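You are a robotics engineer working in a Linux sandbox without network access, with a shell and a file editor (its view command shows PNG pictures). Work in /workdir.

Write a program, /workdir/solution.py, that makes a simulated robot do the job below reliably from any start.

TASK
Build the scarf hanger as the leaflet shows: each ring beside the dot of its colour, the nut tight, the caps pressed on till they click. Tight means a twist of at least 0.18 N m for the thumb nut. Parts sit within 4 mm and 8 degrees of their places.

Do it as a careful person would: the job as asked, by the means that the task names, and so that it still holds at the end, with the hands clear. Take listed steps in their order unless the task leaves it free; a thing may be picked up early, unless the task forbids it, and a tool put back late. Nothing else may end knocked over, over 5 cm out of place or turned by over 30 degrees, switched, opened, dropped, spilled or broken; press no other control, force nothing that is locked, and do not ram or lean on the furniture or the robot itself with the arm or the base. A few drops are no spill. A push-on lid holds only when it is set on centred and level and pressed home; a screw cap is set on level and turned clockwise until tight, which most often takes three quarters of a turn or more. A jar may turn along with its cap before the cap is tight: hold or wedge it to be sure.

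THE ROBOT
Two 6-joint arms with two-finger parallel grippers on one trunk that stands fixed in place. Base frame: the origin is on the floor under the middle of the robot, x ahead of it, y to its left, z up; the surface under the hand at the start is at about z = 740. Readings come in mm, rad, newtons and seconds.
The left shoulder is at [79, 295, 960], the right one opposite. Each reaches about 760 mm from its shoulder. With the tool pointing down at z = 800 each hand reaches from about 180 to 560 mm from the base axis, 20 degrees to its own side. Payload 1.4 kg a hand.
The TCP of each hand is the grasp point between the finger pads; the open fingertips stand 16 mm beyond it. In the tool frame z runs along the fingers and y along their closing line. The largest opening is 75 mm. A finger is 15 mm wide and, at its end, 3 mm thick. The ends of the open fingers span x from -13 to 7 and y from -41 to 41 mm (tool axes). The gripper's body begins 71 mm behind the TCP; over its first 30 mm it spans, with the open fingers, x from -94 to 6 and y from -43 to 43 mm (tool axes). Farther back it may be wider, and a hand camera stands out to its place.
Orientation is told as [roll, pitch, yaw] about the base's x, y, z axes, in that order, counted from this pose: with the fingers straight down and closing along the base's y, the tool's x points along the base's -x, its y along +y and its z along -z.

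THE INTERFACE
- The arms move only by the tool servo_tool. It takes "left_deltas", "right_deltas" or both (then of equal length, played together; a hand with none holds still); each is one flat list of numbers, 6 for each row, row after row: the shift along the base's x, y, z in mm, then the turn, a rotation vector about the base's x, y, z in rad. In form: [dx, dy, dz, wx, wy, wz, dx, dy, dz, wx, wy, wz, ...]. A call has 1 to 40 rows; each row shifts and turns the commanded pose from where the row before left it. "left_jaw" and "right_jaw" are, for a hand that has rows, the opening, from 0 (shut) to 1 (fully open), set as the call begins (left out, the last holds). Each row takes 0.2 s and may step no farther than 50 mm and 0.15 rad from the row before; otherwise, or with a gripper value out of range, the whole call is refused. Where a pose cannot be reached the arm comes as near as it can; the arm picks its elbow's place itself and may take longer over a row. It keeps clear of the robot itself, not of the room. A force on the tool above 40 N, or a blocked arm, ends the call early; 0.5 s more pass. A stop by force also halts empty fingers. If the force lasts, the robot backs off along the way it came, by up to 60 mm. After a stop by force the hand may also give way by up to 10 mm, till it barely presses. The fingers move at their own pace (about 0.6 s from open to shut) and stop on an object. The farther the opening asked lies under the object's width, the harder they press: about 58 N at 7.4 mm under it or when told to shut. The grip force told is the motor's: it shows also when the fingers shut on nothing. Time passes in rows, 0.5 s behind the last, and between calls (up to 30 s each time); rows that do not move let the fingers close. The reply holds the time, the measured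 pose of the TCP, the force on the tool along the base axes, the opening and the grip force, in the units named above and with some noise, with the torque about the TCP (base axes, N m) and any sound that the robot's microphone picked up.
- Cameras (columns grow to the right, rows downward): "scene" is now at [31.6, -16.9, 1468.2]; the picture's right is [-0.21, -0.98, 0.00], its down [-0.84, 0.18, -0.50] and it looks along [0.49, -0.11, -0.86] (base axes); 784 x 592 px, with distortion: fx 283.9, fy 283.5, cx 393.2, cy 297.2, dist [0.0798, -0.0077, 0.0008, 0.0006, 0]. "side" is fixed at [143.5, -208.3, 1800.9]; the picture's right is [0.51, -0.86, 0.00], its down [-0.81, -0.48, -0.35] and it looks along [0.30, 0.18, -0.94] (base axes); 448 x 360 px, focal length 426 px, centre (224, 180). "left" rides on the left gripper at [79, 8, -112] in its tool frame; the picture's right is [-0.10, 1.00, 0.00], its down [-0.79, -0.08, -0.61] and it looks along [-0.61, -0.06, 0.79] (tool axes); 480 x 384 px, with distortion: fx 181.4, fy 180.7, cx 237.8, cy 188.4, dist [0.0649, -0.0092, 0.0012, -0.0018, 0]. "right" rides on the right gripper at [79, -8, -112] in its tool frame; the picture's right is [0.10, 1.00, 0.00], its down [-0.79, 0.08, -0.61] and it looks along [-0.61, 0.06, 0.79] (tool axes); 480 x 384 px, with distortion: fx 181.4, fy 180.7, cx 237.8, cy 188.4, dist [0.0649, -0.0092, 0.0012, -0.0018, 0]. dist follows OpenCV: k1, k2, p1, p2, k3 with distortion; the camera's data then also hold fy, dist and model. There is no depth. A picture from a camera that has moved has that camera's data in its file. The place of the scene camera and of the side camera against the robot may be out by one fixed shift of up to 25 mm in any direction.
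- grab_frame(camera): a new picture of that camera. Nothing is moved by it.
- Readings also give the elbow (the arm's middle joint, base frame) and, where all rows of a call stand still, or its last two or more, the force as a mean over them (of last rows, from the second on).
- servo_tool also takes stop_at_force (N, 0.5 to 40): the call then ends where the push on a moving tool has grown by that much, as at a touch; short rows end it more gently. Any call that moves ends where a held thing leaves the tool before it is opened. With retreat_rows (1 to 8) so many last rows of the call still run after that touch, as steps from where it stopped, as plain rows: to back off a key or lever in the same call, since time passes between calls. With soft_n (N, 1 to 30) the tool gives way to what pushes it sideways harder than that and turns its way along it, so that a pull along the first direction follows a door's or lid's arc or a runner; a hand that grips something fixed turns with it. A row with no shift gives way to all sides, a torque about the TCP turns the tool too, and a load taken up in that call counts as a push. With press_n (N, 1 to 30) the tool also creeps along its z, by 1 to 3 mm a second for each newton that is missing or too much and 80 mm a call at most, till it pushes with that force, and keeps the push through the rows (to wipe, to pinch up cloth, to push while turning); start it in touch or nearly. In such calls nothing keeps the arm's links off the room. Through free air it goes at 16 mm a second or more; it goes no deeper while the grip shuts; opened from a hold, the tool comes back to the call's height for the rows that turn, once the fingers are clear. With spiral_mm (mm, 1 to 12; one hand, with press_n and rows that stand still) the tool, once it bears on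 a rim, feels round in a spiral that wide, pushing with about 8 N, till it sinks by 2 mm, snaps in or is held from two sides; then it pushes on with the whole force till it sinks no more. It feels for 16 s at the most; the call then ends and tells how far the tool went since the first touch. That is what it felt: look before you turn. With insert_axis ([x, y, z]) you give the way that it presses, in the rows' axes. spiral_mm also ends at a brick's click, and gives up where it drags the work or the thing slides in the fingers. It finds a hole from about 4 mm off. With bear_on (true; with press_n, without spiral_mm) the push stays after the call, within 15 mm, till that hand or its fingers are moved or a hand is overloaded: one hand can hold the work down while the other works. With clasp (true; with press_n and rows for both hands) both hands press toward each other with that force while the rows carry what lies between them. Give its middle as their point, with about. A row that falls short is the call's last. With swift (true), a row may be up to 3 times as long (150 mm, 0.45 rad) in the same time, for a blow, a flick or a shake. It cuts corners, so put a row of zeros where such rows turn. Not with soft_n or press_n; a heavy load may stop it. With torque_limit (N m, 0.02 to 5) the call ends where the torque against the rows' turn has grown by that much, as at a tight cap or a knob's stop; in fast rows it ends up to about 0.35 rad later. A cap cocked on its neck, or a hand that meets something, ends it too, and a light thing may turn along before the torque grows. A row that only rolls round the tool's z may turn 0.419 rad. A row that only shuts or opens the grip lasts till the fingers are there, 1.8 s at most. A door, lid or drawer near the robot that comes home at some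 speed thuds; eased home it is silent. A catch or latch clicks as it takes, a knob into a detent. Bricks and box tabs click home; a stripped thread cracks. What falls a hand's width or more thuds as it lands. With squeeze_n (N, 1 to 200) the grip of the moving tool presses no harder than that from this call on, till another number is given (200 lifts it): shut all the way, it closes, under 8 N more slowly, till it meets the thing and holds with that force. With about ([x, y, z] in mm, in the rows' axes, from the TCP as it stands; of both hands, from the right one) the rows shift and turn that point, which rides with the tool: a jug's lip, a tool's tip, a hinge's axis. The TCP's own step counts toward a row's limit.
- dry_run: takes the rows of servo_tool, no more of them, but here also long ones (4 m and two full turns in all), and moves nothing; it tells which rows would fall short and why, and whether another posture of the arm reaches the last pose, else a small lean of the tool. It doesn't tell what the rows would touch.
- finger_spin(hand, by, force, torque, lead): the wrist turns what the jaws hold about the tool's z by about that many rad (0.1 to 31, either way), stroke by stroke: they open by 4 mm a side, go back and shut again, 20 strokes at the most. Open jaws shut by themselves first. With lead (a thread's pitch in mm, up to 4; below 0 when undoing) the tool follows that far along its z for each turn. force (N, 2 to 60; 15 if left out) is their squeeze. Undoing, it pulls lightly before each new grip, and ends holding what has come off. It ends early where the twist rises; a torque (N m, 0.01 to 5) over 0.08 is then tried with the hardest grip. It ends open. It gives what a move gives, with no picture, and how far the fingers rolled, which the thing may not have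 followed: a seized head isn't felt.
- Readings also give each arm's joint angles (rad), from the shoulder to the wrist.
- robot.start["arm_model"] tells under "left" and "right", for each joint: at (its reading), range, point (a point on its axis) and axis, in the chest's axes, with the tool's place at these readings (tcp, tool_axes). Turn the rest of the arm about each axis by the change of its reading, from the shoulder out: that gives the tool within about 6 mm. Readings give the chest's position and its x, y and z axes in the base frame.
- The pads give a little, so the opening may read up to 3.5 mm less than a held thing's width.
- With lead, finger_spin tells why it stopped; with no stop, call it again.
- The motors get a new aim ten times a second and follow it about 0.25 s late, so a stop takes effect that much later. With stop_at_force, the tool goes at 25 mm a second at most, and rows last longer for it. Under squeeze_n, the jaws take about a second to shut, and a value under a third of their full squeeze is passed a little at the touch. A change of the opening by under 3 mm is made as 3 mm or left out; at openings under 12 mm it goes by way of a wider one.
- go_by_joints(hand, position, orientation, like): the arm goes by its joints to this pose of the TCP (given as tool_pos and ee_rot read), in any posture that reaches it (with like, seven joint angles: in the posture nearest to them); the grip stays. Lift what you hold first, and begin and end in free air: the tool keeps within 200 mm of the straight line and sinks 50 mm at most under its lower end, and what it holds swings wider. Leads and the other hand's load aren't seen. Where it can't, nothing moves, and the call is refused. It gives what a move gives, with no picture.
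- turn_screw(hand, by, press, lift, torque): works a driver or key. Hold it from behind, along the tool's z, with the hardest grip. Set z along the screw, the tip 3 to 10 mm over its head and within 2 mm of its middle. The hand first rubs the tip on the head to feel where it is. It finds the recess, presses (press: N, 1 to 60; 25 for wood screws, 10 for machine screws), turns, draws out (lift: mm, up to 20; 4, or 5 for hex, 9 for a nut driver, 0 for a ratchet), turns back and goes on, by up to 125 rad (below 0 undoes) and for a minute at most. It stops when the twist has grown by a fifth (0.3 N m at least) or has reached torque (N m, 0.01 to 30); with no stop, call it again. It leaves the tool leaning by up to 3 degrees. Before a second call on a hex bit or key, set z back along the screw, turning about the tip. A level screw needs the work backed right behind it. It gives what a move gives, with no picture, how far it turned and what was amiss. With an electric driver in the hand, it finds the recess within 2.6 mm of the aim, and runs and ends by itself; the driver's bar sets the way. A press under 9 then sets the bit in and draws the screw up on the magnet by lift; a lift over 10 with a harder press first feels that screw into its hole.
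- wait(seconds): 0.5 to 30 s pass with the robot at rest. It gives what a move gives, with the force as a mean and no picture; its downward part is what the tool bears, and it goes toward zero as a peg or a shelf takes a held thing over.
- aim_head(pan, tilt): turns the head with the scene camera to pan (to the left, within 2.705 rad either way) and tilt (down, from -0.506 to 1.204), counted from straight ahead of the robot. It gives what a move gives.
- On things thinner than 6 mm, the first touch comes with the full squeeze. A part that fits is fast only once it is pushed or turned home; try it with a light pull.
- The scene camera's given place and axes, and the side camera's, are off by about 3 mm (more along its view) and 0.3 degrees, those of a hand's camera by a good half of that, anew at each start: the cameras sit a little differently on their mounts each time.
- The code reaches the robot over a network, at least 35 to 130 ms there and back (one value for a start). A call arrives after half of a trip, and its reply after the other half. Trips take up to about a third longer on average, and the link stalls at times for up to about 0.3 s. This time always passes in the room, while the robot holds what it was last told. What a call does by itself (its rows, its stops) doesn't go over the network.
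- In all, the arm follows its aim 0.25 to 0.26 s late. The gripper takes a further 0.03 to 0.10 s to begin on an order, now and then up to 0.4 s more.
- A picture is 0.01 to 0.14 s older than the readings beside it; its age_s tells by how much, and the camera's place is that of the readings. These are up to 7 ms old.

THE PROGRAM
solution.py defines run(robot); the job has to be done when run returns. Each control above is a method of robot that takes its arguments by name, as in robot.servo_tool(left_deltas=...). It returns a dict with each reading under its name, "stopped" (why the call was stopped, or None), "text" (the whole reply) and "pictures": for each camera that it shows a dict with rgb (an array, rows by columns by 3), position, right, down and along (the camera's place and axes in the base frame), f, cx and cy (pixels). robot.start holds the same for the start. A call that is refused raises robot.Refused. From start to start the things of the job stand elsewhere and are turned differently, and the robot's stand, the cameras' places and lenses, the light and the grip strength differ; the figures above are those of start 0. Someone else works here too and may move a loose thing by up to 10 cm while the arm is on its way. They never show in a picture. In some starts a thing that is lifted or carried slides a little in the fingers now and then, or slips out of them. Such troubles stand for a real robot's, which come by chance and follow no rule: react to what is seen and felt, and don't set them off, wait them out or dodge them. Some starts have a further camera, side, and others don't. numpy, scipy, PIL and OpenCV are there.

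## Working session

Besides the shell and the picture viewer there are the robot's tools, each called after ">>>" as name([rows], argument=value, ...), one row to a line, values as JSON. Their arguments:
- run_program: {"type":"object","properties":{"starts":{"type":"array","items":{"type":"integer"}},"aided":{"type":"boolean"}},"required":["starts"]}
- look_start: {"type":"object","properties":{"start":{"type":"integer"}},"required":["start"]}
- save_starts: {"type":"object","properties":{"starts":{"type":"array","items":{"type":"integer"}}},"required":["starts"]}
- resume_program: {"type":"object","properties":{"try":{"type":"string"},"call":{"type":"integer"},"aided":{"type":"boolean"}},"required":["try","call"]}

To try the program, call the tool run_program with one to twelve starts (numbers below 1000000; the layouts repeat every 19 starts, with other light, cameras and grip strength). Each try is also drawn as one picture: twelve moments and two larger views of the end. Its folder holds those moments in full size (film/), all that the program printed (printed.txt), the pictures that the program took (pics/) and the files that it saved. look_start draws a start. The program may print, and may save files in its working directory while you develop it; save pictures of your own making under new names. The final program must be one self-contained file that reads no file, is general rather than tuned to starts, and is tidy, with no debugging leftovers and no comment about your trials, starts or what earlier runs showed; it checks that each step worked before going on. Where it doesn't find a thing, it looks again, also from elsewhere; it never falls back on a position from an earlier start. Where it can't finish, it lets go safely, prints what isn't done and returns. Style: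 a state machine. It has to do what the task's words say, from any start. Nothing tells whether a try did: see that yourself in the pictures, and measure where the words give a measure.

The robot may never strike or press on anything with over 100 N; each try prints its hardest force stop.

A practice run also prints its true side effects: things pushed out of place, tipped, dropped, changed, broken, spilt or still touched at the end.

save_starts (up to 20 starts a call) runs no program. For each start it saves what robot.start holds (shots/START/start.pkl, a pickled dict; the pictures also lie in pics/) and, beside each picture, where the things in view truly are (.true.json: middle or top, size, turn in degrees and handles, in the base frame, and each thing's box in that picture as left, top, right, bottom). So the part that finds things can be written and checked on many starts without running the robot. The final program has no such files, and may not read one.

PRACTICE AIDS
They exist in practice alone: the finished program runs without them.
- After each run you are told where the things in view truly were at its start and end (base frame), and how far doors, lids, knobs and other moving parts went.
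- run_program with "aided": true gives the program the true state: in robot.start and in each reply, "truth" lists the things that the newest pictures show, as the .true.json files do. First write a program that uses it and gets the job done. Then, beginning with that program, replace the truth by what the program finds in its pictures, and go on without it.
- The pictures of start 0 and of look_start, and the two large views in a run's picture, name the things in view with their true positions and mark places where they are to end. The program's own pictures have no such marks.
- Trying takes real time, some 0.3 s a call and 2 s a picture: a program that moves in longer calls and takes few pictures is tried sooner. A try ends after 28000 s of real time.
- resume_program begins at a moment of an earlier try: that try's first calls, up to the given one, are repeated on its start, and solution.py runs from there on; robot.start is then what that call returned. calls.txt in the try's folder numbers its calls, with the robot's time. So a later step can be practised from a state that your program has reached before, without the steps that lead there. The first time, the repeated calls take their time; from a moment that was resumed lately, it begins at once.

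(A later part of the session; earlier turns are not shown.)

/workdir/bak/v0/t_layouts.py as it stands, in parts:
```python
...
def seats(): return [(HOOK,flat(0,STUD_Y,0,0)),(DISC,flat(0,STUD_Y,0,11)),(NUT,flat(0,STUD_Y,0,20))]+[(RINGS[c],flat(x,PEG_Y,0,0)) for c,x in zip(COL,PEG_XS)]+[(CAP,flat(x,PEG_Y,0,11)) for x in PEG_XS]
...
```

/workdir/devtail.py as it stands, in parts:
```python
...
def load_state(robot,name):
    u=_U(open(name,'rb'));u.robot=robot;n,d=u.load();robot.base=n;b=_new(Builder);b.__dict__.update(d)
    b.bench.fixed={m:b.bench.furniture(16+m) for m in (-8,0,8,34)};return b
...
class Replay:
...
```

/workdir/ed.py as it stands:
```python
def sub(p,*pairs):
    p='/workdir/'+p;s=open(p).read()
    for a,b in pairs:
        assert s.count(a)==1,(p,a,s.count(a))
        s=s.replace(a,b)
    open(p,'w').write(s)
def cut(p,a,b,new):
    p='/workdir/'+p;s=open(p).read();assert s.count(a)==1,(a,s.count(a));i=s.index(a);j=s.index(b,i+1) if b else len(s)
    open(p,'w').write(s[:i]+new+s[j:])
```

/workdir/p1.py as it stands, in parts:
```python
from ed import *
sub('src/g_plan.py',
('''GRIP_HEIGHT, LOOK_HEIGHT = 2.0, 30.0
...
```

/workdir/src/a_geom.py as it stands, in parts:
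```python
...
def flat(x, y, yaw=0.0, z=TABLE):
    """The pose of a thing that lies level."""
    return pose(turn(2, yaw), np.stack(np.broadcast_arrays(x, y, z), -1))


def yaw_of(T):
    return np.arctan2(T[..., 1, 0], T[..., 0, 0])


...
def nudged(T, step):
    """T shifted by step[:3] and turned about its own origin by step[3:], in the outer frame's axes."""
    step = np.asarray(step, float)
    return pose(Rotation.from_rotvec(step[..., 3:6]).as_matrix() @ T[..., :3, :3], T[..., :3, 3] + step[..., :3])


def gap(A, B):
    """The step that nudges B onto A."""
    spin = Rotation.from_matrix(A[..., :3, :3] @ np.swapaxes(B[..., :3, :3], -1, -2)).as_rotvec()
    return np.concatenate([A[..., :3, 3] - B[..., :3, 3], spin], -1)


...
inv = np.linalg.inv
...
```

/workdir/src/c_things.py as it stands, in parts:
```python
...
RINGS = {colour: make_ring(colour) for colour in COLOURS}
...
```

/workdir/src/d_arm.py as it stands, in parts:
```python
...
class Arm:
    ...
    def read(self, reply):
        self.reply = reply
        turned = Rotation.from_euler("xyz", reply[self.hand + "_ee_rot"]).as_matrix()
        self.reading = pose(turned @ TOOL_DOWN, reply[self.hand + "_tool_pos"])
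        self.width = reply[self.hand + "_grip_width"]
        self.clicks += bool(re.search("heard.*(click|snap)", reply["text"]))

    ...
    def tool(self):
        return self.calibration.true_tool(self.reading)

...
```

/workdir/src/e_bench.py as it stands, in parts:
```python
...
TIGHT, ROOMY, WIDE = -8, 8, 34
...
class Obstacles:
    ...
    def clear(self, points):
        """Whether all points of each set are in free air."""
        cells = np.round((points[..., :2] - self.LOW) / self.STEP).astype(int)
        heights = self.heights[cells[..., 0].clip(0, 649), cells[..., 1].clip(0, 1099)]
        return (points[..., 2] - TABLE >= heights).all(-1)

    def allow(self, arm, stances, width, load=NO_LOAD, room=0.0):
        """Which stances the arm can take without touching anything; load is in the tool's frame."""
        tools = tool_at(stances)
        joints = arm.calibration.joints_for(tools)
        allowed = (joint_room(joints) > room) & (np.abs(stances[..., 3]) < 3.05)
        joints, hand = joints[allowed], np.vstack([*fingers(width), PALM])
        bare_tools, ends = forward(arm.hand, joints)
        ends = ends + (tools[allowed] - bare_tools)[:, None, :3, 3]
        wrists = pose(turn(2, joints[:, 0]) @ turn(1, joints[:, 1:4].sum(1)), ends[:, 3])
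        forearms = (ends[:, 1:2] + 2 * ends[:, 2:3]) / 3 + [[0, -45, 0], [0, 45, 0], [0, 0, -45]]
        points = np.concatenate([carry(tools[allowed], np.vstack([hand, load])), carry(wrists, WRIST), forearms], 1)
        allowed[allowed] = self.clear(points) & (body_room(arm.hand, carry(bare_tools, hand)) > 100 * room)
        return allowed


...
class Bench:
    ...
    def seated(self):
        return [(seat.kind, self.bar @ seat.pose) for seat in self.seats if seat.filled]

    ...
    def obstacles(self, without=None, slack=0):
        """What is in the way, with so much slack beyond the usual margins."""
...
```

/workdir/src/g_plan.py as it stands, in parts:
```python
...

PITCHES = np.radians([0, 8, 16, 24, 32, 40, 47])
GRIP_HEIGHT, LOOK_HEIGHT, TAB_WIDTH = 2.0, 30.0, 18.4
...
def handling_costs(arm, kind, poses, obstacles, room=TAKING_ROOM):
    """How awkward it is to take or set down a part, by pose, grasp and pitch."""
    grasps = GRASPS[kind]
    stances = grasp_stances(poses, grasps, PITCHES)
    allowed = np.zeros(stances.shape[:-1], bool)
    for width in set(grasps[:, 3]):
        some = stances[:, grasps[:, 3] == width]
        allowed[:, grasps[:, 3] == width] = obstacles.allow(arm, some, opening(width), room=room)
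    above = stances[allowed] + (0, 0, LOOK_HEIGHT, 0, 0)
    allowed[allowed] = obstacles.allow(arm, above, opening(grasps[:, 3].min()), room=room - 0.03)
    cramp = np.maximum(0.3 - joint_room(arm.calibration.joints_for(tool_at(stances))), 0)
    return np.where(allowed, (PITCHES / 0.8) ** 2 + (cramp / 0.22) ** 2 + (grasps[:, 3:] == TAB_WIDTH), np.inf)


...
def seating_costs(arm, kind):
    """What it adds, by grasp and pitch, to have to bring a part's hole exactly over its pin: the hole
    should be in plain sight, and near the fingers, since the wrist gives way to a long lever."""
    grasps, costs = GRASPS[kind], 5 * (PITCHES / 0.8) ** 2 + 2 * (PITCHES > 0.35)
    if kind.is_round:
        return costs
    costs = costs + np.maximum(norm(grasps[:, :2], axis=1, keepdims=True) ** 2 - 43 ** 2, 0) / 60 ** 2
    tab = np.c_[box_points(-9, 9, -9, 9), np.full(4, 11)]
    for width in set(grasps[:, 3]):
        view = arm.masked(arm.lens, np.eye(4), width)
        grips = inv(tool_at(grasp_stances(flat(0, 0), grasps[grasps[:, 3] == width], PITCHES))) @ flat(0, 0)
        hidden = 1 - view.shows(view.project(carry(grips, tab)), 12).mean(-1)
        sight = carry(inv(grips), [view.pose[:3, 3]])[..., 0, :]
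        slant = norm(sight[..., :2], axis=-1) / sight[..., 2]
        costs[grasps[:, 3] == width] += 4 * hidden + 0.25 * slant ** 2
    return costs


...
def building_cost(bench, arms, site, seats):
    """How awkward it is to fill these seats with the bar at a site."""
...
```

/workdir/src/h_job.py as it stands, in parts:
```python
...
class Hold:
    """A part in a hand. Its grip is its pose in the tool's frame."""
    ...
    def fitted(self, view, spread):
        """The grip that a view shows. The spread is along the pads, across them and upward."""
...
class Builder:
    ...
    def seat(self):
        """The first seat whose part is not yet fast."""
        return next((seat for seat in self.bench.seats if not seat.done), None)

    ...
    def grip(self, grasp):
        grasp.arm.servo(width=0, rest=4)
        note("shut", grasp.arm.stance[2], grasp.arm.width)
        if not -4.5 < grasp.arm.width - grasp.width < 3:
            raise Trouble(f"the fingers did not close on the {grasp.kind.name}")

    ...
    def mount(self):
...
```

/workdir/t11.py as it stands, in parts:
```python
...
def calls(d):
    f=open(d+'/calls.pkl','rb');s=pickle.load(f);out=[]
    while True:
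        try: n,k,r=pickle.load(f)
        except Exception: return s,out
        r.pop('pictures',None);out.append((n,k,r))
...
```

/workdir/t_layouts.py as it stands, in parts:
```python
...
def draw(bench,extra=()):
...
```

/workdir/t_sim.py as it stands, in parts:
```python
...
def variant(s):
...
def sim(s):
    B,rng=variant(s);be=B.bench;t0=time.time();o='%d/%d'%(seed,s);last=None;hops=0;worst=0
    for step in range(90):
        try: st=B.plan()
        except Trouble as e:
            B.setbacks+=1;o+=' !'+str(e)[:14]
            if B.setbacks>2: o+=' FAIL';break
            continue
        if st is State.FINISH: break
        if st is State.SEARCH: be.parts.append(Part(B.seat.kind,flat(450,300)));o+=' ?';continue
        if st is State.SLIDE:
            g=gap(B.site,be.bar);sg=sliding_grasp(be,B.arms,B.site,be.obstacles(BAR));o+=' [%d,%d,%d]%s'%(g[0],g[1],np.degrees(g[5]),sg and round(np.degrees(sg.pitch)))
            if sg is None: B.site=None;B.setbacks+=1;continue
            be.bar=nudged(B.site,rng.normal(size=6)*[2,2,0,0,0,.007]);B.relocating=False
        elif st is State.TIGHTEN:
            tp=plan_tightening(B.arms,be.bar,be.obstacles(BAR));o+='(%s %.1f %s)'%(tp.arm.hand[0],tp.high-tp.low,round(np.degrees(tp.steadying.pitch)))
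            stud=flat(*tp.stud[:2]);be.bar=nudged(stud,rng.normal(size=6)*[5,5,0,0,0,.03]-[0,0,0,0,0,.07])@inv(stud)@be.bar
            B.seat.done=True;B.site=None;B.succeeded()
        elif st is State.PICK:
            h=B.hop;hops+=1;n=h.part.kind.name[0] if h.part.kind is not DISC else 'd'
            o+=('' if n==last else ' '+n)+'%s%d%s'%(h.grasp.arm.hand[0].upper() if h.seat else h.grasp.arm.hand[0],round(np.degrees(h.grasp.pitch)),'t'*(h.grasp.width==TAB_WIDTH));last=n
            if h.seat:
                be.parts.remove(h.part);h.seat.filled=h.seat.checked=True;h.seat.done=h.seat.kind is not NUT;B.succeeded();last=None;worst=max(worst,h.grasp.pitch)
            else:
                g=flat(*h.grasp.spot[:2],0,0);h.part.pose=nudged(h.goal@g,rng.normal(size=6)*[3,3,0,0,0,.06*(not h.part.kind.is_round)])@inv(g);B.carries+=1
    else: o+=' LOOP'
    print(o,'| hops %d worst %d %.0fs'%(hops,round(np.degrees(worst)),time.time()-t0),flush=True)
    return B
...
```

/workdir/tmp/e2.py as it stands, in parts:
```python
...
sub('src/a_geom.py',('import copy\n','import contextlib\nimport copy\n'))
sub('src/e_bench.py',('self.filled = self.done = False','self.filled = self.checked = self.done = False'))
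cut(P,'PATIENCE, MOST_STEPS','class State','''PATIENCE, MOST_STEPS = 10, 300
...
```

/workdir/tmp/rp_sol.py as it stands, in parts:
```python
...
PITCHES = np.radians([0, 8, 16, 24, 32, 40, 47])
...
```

```bash
cd /workdir && sed -i "s/'t'\*(h.grasp.width==TAB_WIDTH)/'t'*int(h.grasp.width==TAB_WIDTH)/" t_sim.py && cat > sim.sh <<'E'
#!/bin/bash
export OMP_NUM_THREADS=1 OPENBLAS_NUM_THREADS=1
timeout 1500 python3 t_sim.py $1 0 1 2 3 4 5 6 7 8 9 > tmp/s$1a.txt 2>&1 &
timeout 1500 python3 t_sim.py $1 10 11 12 13 14 15 16 17 18 > tmp/s$1b.txt 2>&1; wait; cat tmp/s$1a.txt tmp/s$1b.txt
E
chmod +x sim.sh; ./sim.sh 0
```

```text
0/0 [-20,0,2]0 hl0R16 dl32R0 tl40R0(r 3.8 40) pR8 or24R0 gR0 bR0 pR0 cL0 cL0 cL0 cl0R0 cl0R16 | hops 19 worst 16 22s
0/1 pr0 gr0 [-50,-70,1]0 hL16 dl32L0 tL0(l 3.8 40) pR0 oR0 gR0 bR0 pr0R0 cL0 cL0 cL0 cL0 cl16R0 | hops 18 worst 16 19s
0/2 tl0 [20,-35,0]0 hl0R0 dl40L0 tL0(l 3.9 40) pR0 or32R0 gR0 br0L8 pr0L8 cL0 cL0 cL0 cL0 cL0 | hops 19 worst 8 20s
0/3 [-30,0,-23]0 hl0R0 dl24R0 tL16(r 3.8 40) [-40,0,2]0 pR0 or32R0 gR8 br0L8 pr8L0 cl0R0 cl0R0 cL16 cL0 cL0 | hops 20 worst 16 35s
0/4 hl24L0 dl32L0 tL0(l 3.9 40) [40,0,2]0 pR8 or0R0 gr0R0 br0R0 pR0 cL0 cL0 cL0 cL0 cL16 | hops 18 worst 16 20s
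0/5 [10,-35,-19]0 hl24R8 dl32R0 tl0R0(r 3.8 40) pr0L0 or40R0 gR0 bR0 pR0 cL0 cL0 cl0R0 cl0R0 cl0R0 | hops 21 worst 8 22s
0/6 gr0 [-40,-70,0]0 hl8r0R16 dl0R0 tl24R0(r 1.5 40) pr32R0 or40tR0 gR0 br0R0 pR0 cL16 cl0R0 cl0R0 cl0R0 cl32R0 | hops 25 worst 16 50s
0/7 [30,0,3]0 hl24L8 dl24L0 tl24L0(l 3.8 40) pr0L0 or24R0 gR0 bR0 pr0R8 cL0 cL0 cL0 cL0 cL0 | hops 19 worst 8 15s
0/8 dl32 [-20,0,-2]0 hl0R0 dL0 tL0(l 3.8 40) pR0 or24R8 gr0L8 br0L8 pr0L8 cl0R0 cL16 cL0 cL0 cL0 | hops 20 worst 16 25s
0/9 cl0 gr0 [-60,0,1]0 hl0R8 dl32R0 tL0(r 3.8 40) pR8 or32R0 gR0 bR0 pR0 cL0 cL0 cL0 cl16R8 cl16R8 | hops 20 worst 8 19s
0/10 [-30,0,-9]0 hl0L0 dL0 tl47L0(r 3.8 40) gr0 [30,-35,2]0 pr0R24 or32R24 gr16L24 br16L24 pr0L40 cL0 cL0 cL0 cL0 cl0R0 | hops 22 worst 40 69s
0/11 hl32r0R8 dl0R0 tl16R0(r 3.8 40) pR0 or32L0 gR0 bR0 pR8 cL0 cL0 cl0R0 cl0R0 cl0R0 | hops 21 worst 8 14s
0/12 [-10,0,21]0 hl0R0 dl40R0 tl24R0(r 3.8 40) [-20,0,7]0 pr24R8 or32R8 gR8 bR8 pr0L16 cl0R0 cl0R0 cl0R0 cl0R0 cL0 | hops 23 worst 16 51s
0/13 gr0 [0,-70,4]0 hl0R8 dl32R0 tl0R0(r 3.8 40) pr32R0 or32R0 gR0 bR0 pR8 cL0 cL0 cL16 cl24R16 cl24R16 | hops 21 worst 16 37s
0/14 cl0 [-30,0,0]0 hl0L16 dL0 tL0(l 3.8 40) [10,0,3]0 pR0 or16R0 gR0 bR0 pR0 cL0 cL0 cL0 cL0 cl24R0 | hops 17 worst 16 18s
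0/15 cl0 pr0 [80,-70,-1]0 hl0R0 dl47R0 tL0(r 3.8 40) pR0 oR8 gR8 br0L16 pr0L16 cl0R0 cl0R0 cL16 cL0 cL0 | hops 21 worst 16 37s
0/16 [-20,0,0]0 hl0R8 dl24R0 tL16(r 3.8 40) pR0 or32R0 gR0 bR0 pR0 cL0 cL0 cL0 cL16 cl0R16 | hops 17 worst 16 12s
0/17 cl0 dl0 tl24 [60,-35,-4]0 hl8R0 dL0 tL0(r 3.8 40) pR0 or24R8 gr0R8 bR16 pr0L8 cl0R0 cl0R0 cL16 cL0 cl24L0 | hops 23 worst 16 36s
0/18 [-20,-35,-13]0 hl0R0 dl40R0 tl0R0(r 3.8 40) pr47R16 or32R8 gR8 bR8 pr0R8 cl0R0 cl0R0 cl0R0 cl0R0 cl0R0 | hops 24 worst 16 49s
```

```bash
cd /workdir && cat > t53.py <<'E'
import sys;sys.argv=['',0]
exec(open('/workdir/t_sim.py').read().split("if __name__=='__main__':\n    for s in map(int,sys.argv[2")[0])
B,rng=variant(10);be=B.bench;print(be.bar[:2,3],np.degrees(yaw_of(be.bar)),be.low,be.leaflet[:2,3],np.degrees(yaw_of(be.leaflet)))
for s in be.seats[:3]: s.done=s.filled=True
for x in (285,295,305,315,330,345):
  for y in (-20,):
    site=flat(x,y,np.pi/2);o=''
    for room in (0.06,0.14,0.22):
        poses=np.array([site@s.pose for s in be.seats[3:8]]);k=RINGS['pink']
        c=np.array([handling_costs(a,k,poses,be.fixed[0],room)+seating_costs(a,k) for a in B.arms]).transpose(1,0,2,3).reshape(5,-1)
        o+=' | '+' '.join('%.1f/%d'%(r.min(),np.degrees(PITCHES[r.argmin()%7])+.5) for r in c)
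    print(x,y,'%.1f'%building_cost(be,B.arms,site,be.seats[3:]),o)
E
python3 t53.py; grep -hE "^site|^HOP|^bench" runs/029_start48/printed.txt | cut -c1-120
```

```text
[334. -24.] -81.0 [ 249. -468.] [453.7  -18.58] -83.19463155870105
285 -20 4.2  | 0.0/0 0.0/0 0.0/0 0.0/0 0.2/8 | 0.0/0 0.0/0 0.0/0 0.0/0 0.2/8 | 0.0/0 0.0/0 0.0/0 0.0/0 0.2/8
295 -20 3.5  | 0.0/0 0.0/0 0.0/0 0.2/8 0.8/16 | 0.0/0 0.0/0 0.0/0 0.2/8 0.8/16 | 0.0/0 0.0/0 0.0/0 0.2/8 0.8/16
305 -20 3.9  | 0.2/8 0.2/8 0.2/8 0.8/16 0.9/16 | 0.2/8 0.2/8 0.2/8 0.8/16 0.9/16 | 0.2/8 0.2/8 0.2/8 0.8/16 0.9/16
315 -20 8.2  | 0.2/8 0.2/8 0.8/16 0.9/16 3.9/24 | 0.2/8 0.2/8 0.8/16 0.9/16 3.9/24 | 0.2/8 0.2/8 0.8/16 0.9/16 3.9/24
330 -20 inf  | 0.8/16 0.8/16 3.9/24 5.3/32 5.3/32 | 0.8/16 0.8/16 3.9/24 5.3/32 5.3/32 | 0.8/16 0.8/16 3.9/24 5.3/32 5.3/32
345 -20 inf  | 0.9/16 3.9/24 5.3/32 6.0/16 7.5/40 | 0.9/16 3.9/24 5.3/32 6.0/16 7.5/40 | 0.9/16 3.9/24 5.3/32 6.0/16 7.5/40
bench [343.56 -21.65] -81.00 [ 259.56 -475.65] [654.56 458.35] [463.54 -16.35] ['pink', 'orange', 'green', 'blue', 'purp
site 8.56 [-30.     0.     0.     0.     0.    -0.16]
HOP hook left [15.88 86.92  2.44  7.8 ] 0.00 [618.59 351.36] [313.66 390.53] False 2.34
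HOP hook left [11.8  46.    0.74  7.8 ] 8.00 [316.67 391.7 ] [329.79 -21.53] True 1.34
HOP clamp disc left [ 0.    0.   -1.36 36.  ] 0.00 [480.16 416.82] [330.05 -22.13] True 1.00
HOP thumb nut left [ 0.    0.   -1.36 28.  ] 47.00 [545.72 237.55] [381.25  74.89] False 4.10
HOP thumb nut left [ 0.   0.   4.5 28. ] 0.00 [382.76  74.75] [329.88 -21.11] True 1.00
site 11.90 [40.    0.    0.    0.    0.    0.14]
HOP pink ring right [  0.   -69.4   -3.14   6.  ] 0.00 [ 548.2  -405.36] [314.04 142.99] True 2.10
HOP orange ring right [-25.02 -36.8   -1.83   6.  ] 32.00 [ 541.16 -312.64] [ 383.53 -152.91] False 3.71
HOP orange ring right [-22.43 -30.55  -2.09   6.  ] 16.00 [ 382.51 -149.78] [314.99  64.5 ] True 1.73
HOP green ring right [  0.   -69.4   -3.14   6.  ] 0.00 [ 380.62 -282.42] [313.93 -13.51] True 1.97
HOP blue ring right [-22.43 -30.55  -5.24   6.  ] 0.00 [ 354.96 -396.5 ] [ 383.53 -152.91] False 2.96
HOP blue ring right [-22.43 -30.55  -2.09   6.  ] 16.00 [ 381.89 -150.77] [313.29 -91.32] True 1.96
HOP purple ring right [  0.   -69.4   -3.14   6.  ] 8.00 [ 492.81 -311.18] [ 312.26 -169.18] True 2.20
HOP cap left [ 0.    0.   -1.15 17.  ] 0.00 [332.41 309.32] [316.22 142.89] True 1.00
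HOP cap left [ 0.    0.   -1.57 17.  ] 0.00 [476.89 353.72] [315.5   64.83] True 1.00
HOP cap left [ 0.    0.   -1.36 17.  ] 0.00 [350.27 267.62] [314.34 -13.17] True 1.00
HOP cap left [ 0.   0.  -0.1 17. ] 0.00 [420.66 384.92] [313.47 -91.49] True 1.00
HOP cap left [ 0.    0.    4.29 17.  ] 0.00 [365.9 223. ] [ 311.81 -169.97] True 1.27
```

```bash
cd /workdir && python3 - <<'E'
from ed import *
sub('src/e_bench.py',('> 100 * room)','> min(100 * room, 9))'))
E
export OMP_NUM_THREADS=1; python3 t_sim.py 0 10 & python3 t_sim.py 0 1 4; wait; ./sim.sh 1
```

```text
0/1 pr0 gr0 [-60,-70,1]0 hL8 dl32L0 tL0(r 3.8 40) [10,0,4]0 pR0 oR0 gR0 bR0 pR0 cL0 cL0 cL0 cL0 cl16R0 | hops 17 worst 8 18s
0/10 [-30,0,-9]0 hl0L0 dL0 tl47L0(r 3.8 40) gr0 [30,-35,2]0 pR0 or32R0 gr0R0 br0R0 pR8 cL0 cL0 cL0 cL0 cl0R0 | hops 20 worst 8 20s
0/4 hl24L0 dl32L0 tL0(l 3.9 40) [40,-35,1]0 pR0 oR0 gR8 br8r8L8 pR0 cL0 cL0 cL0 cL0 cl0R0 | hops 18 worst 8 19s
1/0 [-20,35,-1]0 hr0L16 dr32L0 tr40L0(l 3.8 40) pL8 ol24L0 gL0 bL0 pL0 cr0L0 cr0L0 cR0 cR0 cR0 | hops 19 worst 16 29s
1/1 cr0r0 [-70,0,0]0 gl0 hR8 dr32L0 tR0(r 3.9 40) pL0 oL0 gL0 bL0 pl0R0 cR0 cR0 cR0 cR0 cR0 | hops 18 worst 8 17s
1/2 cr0 tr0 hr0R0 dr40L0 tR0(r 3.8 40) pl0R0 ol32R0 gR8 bl0R8 pL8 cR0 cR0 cR0 cR0 cR0 | hops 20 worst 8 21s
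1/3 [-30,0,11]0 hR0 dr24L0 tR0(l 3.8 40) [-30,35,8]0 pl24R0 ol32R0 gl0L0 bL8 pl0L0 cR0 cR0 cR16 cr0L0 cr0L0 | hops 20 worst 16 30s
1/4 hR0 dr32L0 tR0(l 3.8 40) [50,0,5]0 pL0 ol0L0 gL0 !no hand can br !no hand can br !no hand can br FAIL | hops 8 worst 0 43s
1/5 [10,0,19]0 hr24L16 dr32L0 tr0L0(l 3.8 40) pL0 ol32L0 gL0 bL0 pL8 cr0L0 cr0L0 cr0L0 cR0 cR0 | hops 20 worst 16 34s
1/6 gl0 [-40,70,0]0 hr0l24L16 dr0L8 tr24L0(l 3.7 40) [29,0,1]0 pl32L0 ol40tL0 gL0 bL0 pL0 cL16 cr0L0 cr0L0 cr0L0 cr32L0 | hops 24 worst 16 62s
1/7 [30,0,-3]0 hr0R16 dr24L0 tr24L0(l 3.8 40) pl0L0 ol32R0 gL0 bL0 pl0L0 cr0L0 cR0 cR0 cR0 cR0 | hops 20 worst 16 23s
1/8 dl32 [-20,0,2]0 hR16 dL0 tR0(l 3.8 40) pl0R0 ol24R8 gL8 bL8 pL16 cR0 cR0 cR0 cr0L0 cr0L0 | hops 18 worst 16 16s
1/9 gl0 cr0 [-60,0,-3]0 hr0L16 dr32L0 tR0(l 3.8 40) pL0 ol32R0 gL0 bL0 pL0 cL16 cR16 cR0 cR0 cR0 | hops 18 worst 16 21s
1/10 [-20,0,9]0 hr0R24 dR0 tr47L0(r 3.8 40) gl0 [10,35,1]0 pl0L0 ol16R16 gl24R24 bl0L24 pl0L24 cr0L0 cR0 cR0 cR0 cR0 | hops 22 worst 24 58s
1/11 hr24L8 dr0L0 tr16L0(l 3.8 40) [10,35,10]0 pl16L0 ol32L0 gL0 bL0 pL0 cr0L0 cr0L0 cr0L0 cR0 cR0 | hops 21 worst 8 26s
1/12 [-20,0,-21]0 hR0 dr40L0 tr24L0(l 3.8 40) pl32R16 ol40L8 gL8 bL8 pl0L8 cR0 cr0L0 cr0L0 cr0L0 cL16 | hops 21 worst 16 35s
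1/13 cr0 [-10,-35,-3]0 hR8 dr32R0 tR0(r 3.8 40) [20,35,2]0 pl32L0 ol32R0 gL0 bL8 pl32R0 cr32L0 cR16 cR0 cR0 cR0 | hops 19 worst 16 31s
1/14 cr0 [-30,0,0]0 hr0R8 dR0 tR0(l 3.8 40) pL0 ol24L0 gL0 bL0 pl0L0 cr16L0 cR0 cR0 cR0 cR0 | hops 18 worst 8 21s
1/15 cr0 pl0 [80,70,1]0 hR0 dr47L0 tR0(l 3.8 40) pl0R8 oL16 gL16 bL16 pL16 cR0 cR0 cR16 cr0L0 cr0L0 | hops 19 worst 16 29s
1/16 [-20,0,0]0 hr8L8 dr24L0 tR16(l 3.8 40) pL8 ol32L0 gL0 bL0 pL0 cr0L0 cr0L8 cR0 cR0 cR0 | hops 18 worst 16 22s
1/17 cr0 dr0 tr24 [60,35,4]0 hR0 dR16 tr0L0(l 3.8 40) pl0R8 ol24L8 gL8 bL16 pl0L16 cR0 cR0 cr0L0 cr0L0 cr24L0 | hops 23 worst 16 32s
1/18 [-20,35,13]0 hr0L0 dr40L0 tr0L0(l 3.8 40) pl47L8 ol32L8 gL8 bL8 pL16 cR0 cr0L0 cr0L0 cr0L0 cr0L0 | hops 22 worst 16 42s
```

```bash
cd /workdir && cat > t54.py <<'E'
import sys;a=sys.argv[1:];sys.argv=['',a[0]]
exec(open('/workdir/t_sim.py').read().split("if __name__=='__main__':\n    for s in map(int,sys.argv[2")[0])
B=sim(int(a[1]));be=B.bench;seat=B.seat;k=seat.kind
im=draw(be,be.seated()+[(k,be.bar@seat.pose)]);cv2.imwrite('tmp/a.png',cv2.resize(im,None,fx=2,fy=2))
p=[p for p in be.parts if p.kind is k][0]
for arm in B.arms:
  for nm,T,room in (('take',p.pose,0.0),('seat',be.bar@seat.pose,0.14)):
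    for ob in (be.obstacles(p,TIGHT),be.fixed[TIGHT]):
        c=handling_costs(arm,k,T[None],ob,room)[0];print(arm.hand,nm,np.isfinite(c).sum(0),[(i,j) for i,j in np.argwhere(np.isfinite(c))[:8].tolist()])
E
python3 t54.py 1 4
```

```text
1/4 hR0 dr32L0 tR0(l 3.8 40) [50,0,5]0 pL0 ol0L0 gL0 !no hand can br !no hand can br !no hand can br FAIL | hops 8 worst 0 43s
left take [0 0 0 0 0 0 0] []
left take [0 0 0 0 0 0 0] []
left seat [1 1 3 3 7 7 0] [(12, 3), (12, 4), (14, 4), (14, 5), (27, 4), (27, 5), (29, 4), (29, 5)]
left seat [2 1 3 3 8 8 8] [(12, 3), (12, 4), (14, 4), (14, 5), (14, 6), (16, 4), (16, 5), (16, 6)]
right take [0 0 0 0 0 0 0] []
right take [0 0 0 0 0 0 0] []
right seat [2 1 1 1 1 3 2] [(32, 0), (34, 0), (34, 1), (34, 2), (34, 3), (34, 4), (34, 5), (34, 6)]
right seat [3 1 1 1 2 3 2] [(0, 4), (32, 0), (34, 0), (34, 1), (34, 2), (34, 3), (34, 4), (34, 5)]
```

View /workdir/tmp/a.png

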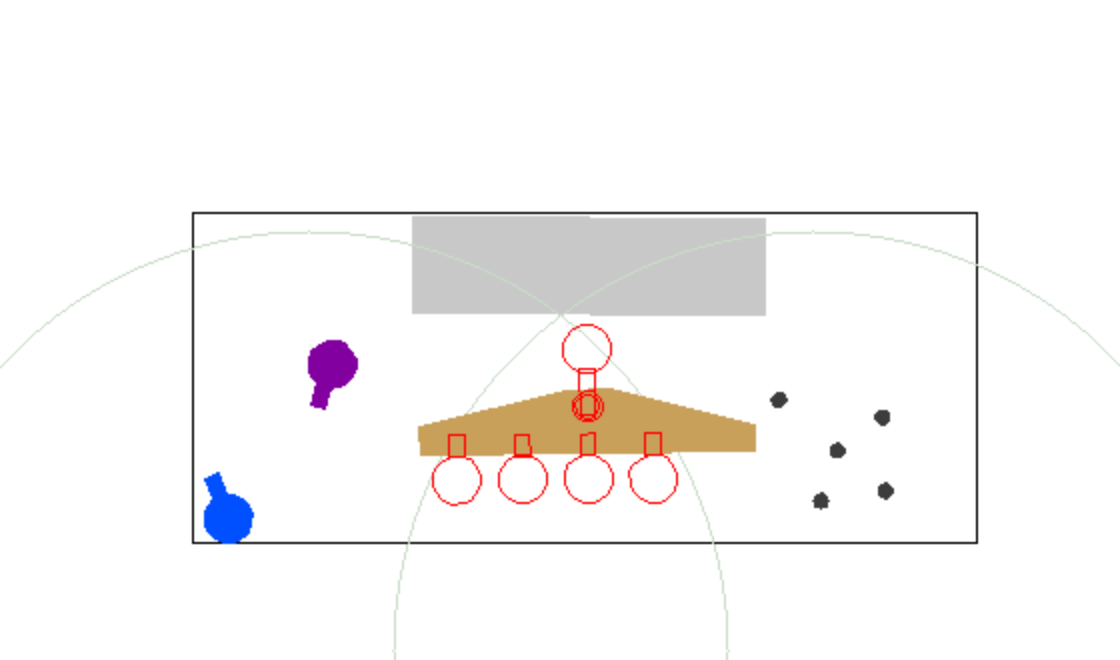

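```bash
cd /workdir && python3 - <<'E'
from ed import *
sub('src/g_plan.py',('[0, 8, 16, 24, 32, 40, 47])','[0, 8, 16, 24, 32, 40, 47, -30])'),
('2 * (PITCHES > 0.35)','2 * (np.abs(PITCHES) > 0.35)'),
('''    return np.where(allowed, (PITCHES / 0.8) ** 2 + (cramp / 0.22) ** 2 + (grasps[:, 3:] == TAB_WIDTH), np.inf)''',
'''    unsure = 2 * (PITCHES < 0) + (grasps[:, 3:] == TAB_WIDTH)
    return np.where(allowed, (PITCHES / 0.8) ** 2 + (cramp / 0.22) ** 2 + unsure, np.inf)'''))
E
OMP_NUM_THREADS=1 python3 t_sim.py 1 4; for a in 59:124 63:140 75:112 59:460 68:451; do awk -v n=${a#*:} 'NR>=n-9 && NR<=n' runs/030_start${a%:*}/printed.txt | grep -v "^sight" | cut -c1-125; echo; done
```

```text
1/4 hR0 dr32L0 tR0(l 3.8 40) [50,0,5]0 pL0 ol0L0 gL0 bl-30L0 pL16 cR0 cR0 cR0 cR0 cR0 | hops 16 worst 16 24s
HOP clamp disc left [ 0.    0.   -1.36 36.  ] 0.00 [282.67 -62.67] [329.91  96.11] True 1.00
== 180 PICK 399s real 345
pick clamp disc n58/0.91 p[281.98 -63.73 742.14] r[-0.01  0.04  0.  ] sw-0.06 [-0.69 -1.06  2.14]
low [ 0.19 -0.93] 2.15 3.19
shut 6.21 34.40
grip n44/0.86 p[120.28 262.22 743.14] r[ 0.02  0.03 78.12] sw-0.09 [ 0.4   0.06 -0.05] 34.40
== 193 MOUNT 423s real 358
grip n46/0.87 p[-70.14 338.48 782.02] r[ 0.08 -0.22 78.12] sw-0.06 [-8.14 -0.34 -0.03] 32.00
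slid [ 8.14 -0.34  0.04] [-0.01 -0.23 -0.  ]
Trying to put the part on its pin: the clamp disc has slid in the fingers.

grip n49/1.00 p[ 228.05 -500.31  776.14] r[  0.43  -0.48 -41.94] sw-0.05 [0.01 0.02 0.02] 33.90
slid [-0.05  0.03 -0.01] [-0.04 -0.44  0.01]
grip n48/0.98 p[ 226.09 -499.39  773.16] r[  0.44  -0.39 -41.94] sw-0.05 [0.02 0.01 0.02] 33.90
slid [-0.06  0.03 -0.02] [-0.06 -0.53  0.02]
grip n45/0.94 p[ 227.81 -499.42  764.7 ] r[ -0.36   0.49 -41.93] sw-0.06 [ 1.6  -0.02 -0.01] 32.20
slid [-1.52  0.01  0.64] [-0.07  0.57  0.01]
Trying to put the part on its pin: the clamp disc has slid in the fingers.

HOP clamp disc right [ 0.    0.   -0.73 36.  ] 0.00 [384.42 -88.47] [ 460.86 -187.04] True 1.00
== 154 PICK 338s real 290
pick clamp disc n56/0.88 p[382.81 -88.39 740.48] r[0.   0.07 0.  ] sw-0.02 [-1.6   0.08  0.48]
low [-1.63 -0.88] 1.48 0.65
shut 2.37 33.80
grip n41/0.84 p[343.45 187.6  740.66] r[ 0.03  0.06 41.97] sw-0.09 [-0.2   0.01 -0.  ] 33.80
== 167 MOUNT 359s real 302
grip n41/0.79 p[469.21 135.89 784.97] r[ 0.45 -0.43 41.97] sw-0.11 [-9.45  0.36 -0.01] 32.00
slid [9.45 0.36 0.02] [ 0.03 -0.12 -0.  ]
Trying to put the part on its pin: the clamp disc has slid in the fingers.

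grip n73/0.68 p[417.68 294.03 755.91] r[ 0.09 -0.24 89.34] sw-0.05 [ 0.2  -0.17 -0.44] 56.70
slid [-0.64 -0.52  1.72] [-0.53 -0.03  0.85]
grip n69/0.62 p[418.12 294.45 754.11] r[-0.06 -0.22 89.32] sw-0.02 [ 0.21 -0.07 -0.31] 56.70
slid [-0.76 -0.59  2.08] [-0.51 -0.18  0.86]
grip n68/0.61 p[418.43 294.37 753.9 ] r[-0.23 -0.36 89.18] sw-0.04 [ 0.31 -0.08 -0.22] 56.70
slid [-1.   -0.67  2.37] [-0.61 -0.35  1.03]
Trying to put the part on its pin: the purple ring has slid in the fingers.

grip n70/0.66 p[460.11 -48.72 755.72] r[ -0.78   1.41 -65.3 ] sw-0.01 [-0.32 -0.07  0.42] 56.40
slid [ 1.06 -0.14 -1.57] [-1.4   0.98 -0.14]
grip n64/0.61 p[459.14 -47.98 754.45] r[ -1.08   1.4  -65.38] sw0.05 [-0.19  0.06  0.34] 56.40
slid [ 1.21 -0.08 -1.94] [-1.25  1.24 -0.07]
grip n66/0.63 p[457.93 -48.28 753.44] r[ -1.34   1.48 -65.44] sw-0.03 [-0.22 -0.14  0.24] 56.40
slid [ 1.4  -0.22 -2.2 ] [-1.32  1.4  -0.02]
Trying to put the part on its pin: the purple ring has slid in the fingers.
```

```bash
cd /workdir && cat > t55.py <<'E'
import sys,glob,os,io,contextlib,copy
for f in sorted(glob.glob('/workdir/bak/src_030/*.py'))+['/workdir/devtail.py']: exec(compile(open(f).read(),f,'exec'))
def checkpoint(b): pass
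LOG=[]
def note(tag,*a):
    if tag in('DEPTH','DOWN','SUNK'):
        h=CUR[0].hold;LOG.append((tag,a,[gap(h.arm.tool@g,h.pose) for g in h.shadow]))
old=Hold.follow
def follow(self,view):
    if not hasattr(self,'shadow'): self.shadow=[self.grip.copy() for _ in range(3)]
    keep=self.grip
    for k,g in enumerate(self.shadow):
        F=self.first_grip@self.pivot
        if k==0: e=self.first_grip
        if k==1: e=nudged(F,0.5*gap(g@self.pivot,F))@inv(self.pivot)
        if k==2:
            s=gap(g@self.pivot,F);s[:3]*=0;s[3:]*=.7;e=nudged(F,s)@inv(self.pivot)
        self.grip=e;self.shadow[k]=self.fitted(view,[2.0,0.25,0.5,0.012,0.035,0.02])
    self.grip=keep;old(self,view)
Hold.follow=follow
CUR=[None];out=[]
for d in sorted(glob.glob('runs/030_start*'))[int(sys.argv[1])::2]:
    segs=re.split(r'^== ',open(d+'/printed.txt').read(),flags=re.M)[1:]
    for sg in segs:
        n0,name=sg.split()[:2];n0=int(n0)
        if name!='MOUNT' or (d.endswith('57') and n0>230): continue
        class R: pass
        if load_state(R(),d+'/s%d.pkl'%n0).hold.kind.is_round: continue
        b=load_state(Replay(d+'/calls.pkl',n0),d+'/s%d.pkl'%n0);CUR[0]=b;LOG.clear();h=b.hold;hop=b.hop;res='ok'
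        try: b.mount()
        except Exception as e: res=str(e)[-20:]
        sl=[gap(g@h.pivot,h.first_grip@h.pivot)[:3] for g in [h.grip]+getattr(h,'shadow',[])]
        out.append((d[-2:],n0,h.kind.name,hop.grasp.width,hop.grasp.pitch,res,copy.deepcopy(LOG),sl))
pickle.dump(out,open('tmp/f55_%s.pkl'%sys.argv[1],'wb'))
E
export OMP_NUM_THREADS=1 OPENBLAS_NUM_THREADS=1; (timeout 570 python3 t55.py 0 & timeout 570 python3 t55.py 1; wait) 2>&1 | tail -5; ls -la tmp/f55*
```

```text
-rw-r--r-- 1 agent agent 43842 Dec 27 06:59 tmp/f55_0.pkl
-rw-r--r-- 1 agent agent 40915 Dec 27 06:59 tmp/f55_1.pkl
```

```bash
cd /workdir && wc -l src/*.py && cat build.py && cat xa.py && cat t55.py
```

```text
  194 src/a_geom.py
  179 src/b_view.py
  256 src/c_things.py
  226 src/d_arm.py
  206 src/e_bench.py
   93 src/f_survey.py
  279 src/g_plan.py
  598 src/h_job.py
 2031 total
import sys,glob
s=''.join(open(f).read() for f in sorted(glob.glob('/workdir/src/*.py')))
s+=open('/workdir/devtail.py').read()
for f in sys.argv[1:]: s+=open(f).read()
open('/workdir/solution.py','w').write(s);compile(s,'solution.py','exec')
def run(robot):
    try: Builder(Recorder(robot)).run()
    except Exception: traceback.print_exc(file=__import__('sys').stdout)
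    print('-'*2000)
import sys,glob,os,io,contextlib,copy
for f in sorted(glob.glob('/workdir/bak/src_030/*.py'))+['/workdir/devtail.py']: exec(compile(open(f).read(),f,'exec'))
def checkpoint(b): pass
LOG=[]
def note(tag,*a):
    if tag in('DEPTH','DOWN','SUNK'):
        h=CUR[0].hold;LOG.append((tag,a,[gap(h.arm.tool@g,h.pose) for g in h.shadow]))
old=Hold.follow
def follow(self,view):
    if not hasattr(self,'shadow'): self.shadow=[self.grip.copy() for _ in range(3)]
    keep=self.grip
    for k,g in enumerate(self.shadow):
        F=self.first_grip@self.pivot
        if k==0: e=self.first_grip
        if k==1: e=nudged(F,0.5*gap(g@self.pivot,F))@inv(self.pivot)
        if k==2:
            s=gap(g@self.pivot,F);s[:3]*=0;s[3:]*=.7;e=nudged(F,s)@inv(self.pivot)
        self.grip=e;self.shadow[k]=self.fitted(view,[2.0,0.25,0.5,0.012,0.035,0.02])
    self.grip=keep;old(self,view)
Hold.follow=follow
CUR=[None];out=[]
for d in sorted(glob.glob('runs/030_start*'))[int(sys.argv[1])::2]:
    segs=re.split(r'^== ',open(d+'/printed.txt').read(),flags=re.M)[1:]
    for sg in segs:
        n0,name=sg.split()[:2];n0=int(n0)
        if name!='MOUNT' or (d.endswith('57') and n0>230): continue
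        class R: pass
        if load_state(R(),d+'/s%d.pkl'%n0).hold.kind.is_round: continue
        b=load_state(Replay(d+'/calls.pkl',n0),d+'/s%d.pkl'%n0);CUR[0]=b;LOG.clear();h=b.hold;hop=b.hop;res='ok'
        try: b.mount()
        except Exception as e: res=str(e)[-20:]
        sl=[gap(g@h.pivot,h.first_grip@h.pivot)[:3] for g in [h.grip]+getattr(h,'shadow',[])]
        out.append((d[-2:],n0,h.kind.name,hop.grasp.width,hop.grasp.pitch,res,copy.deepcopy(LOG),sl))
pickle.dump(out,open('tmp/f55_%s.pkl'%sys.argv[1],'wb'))
```

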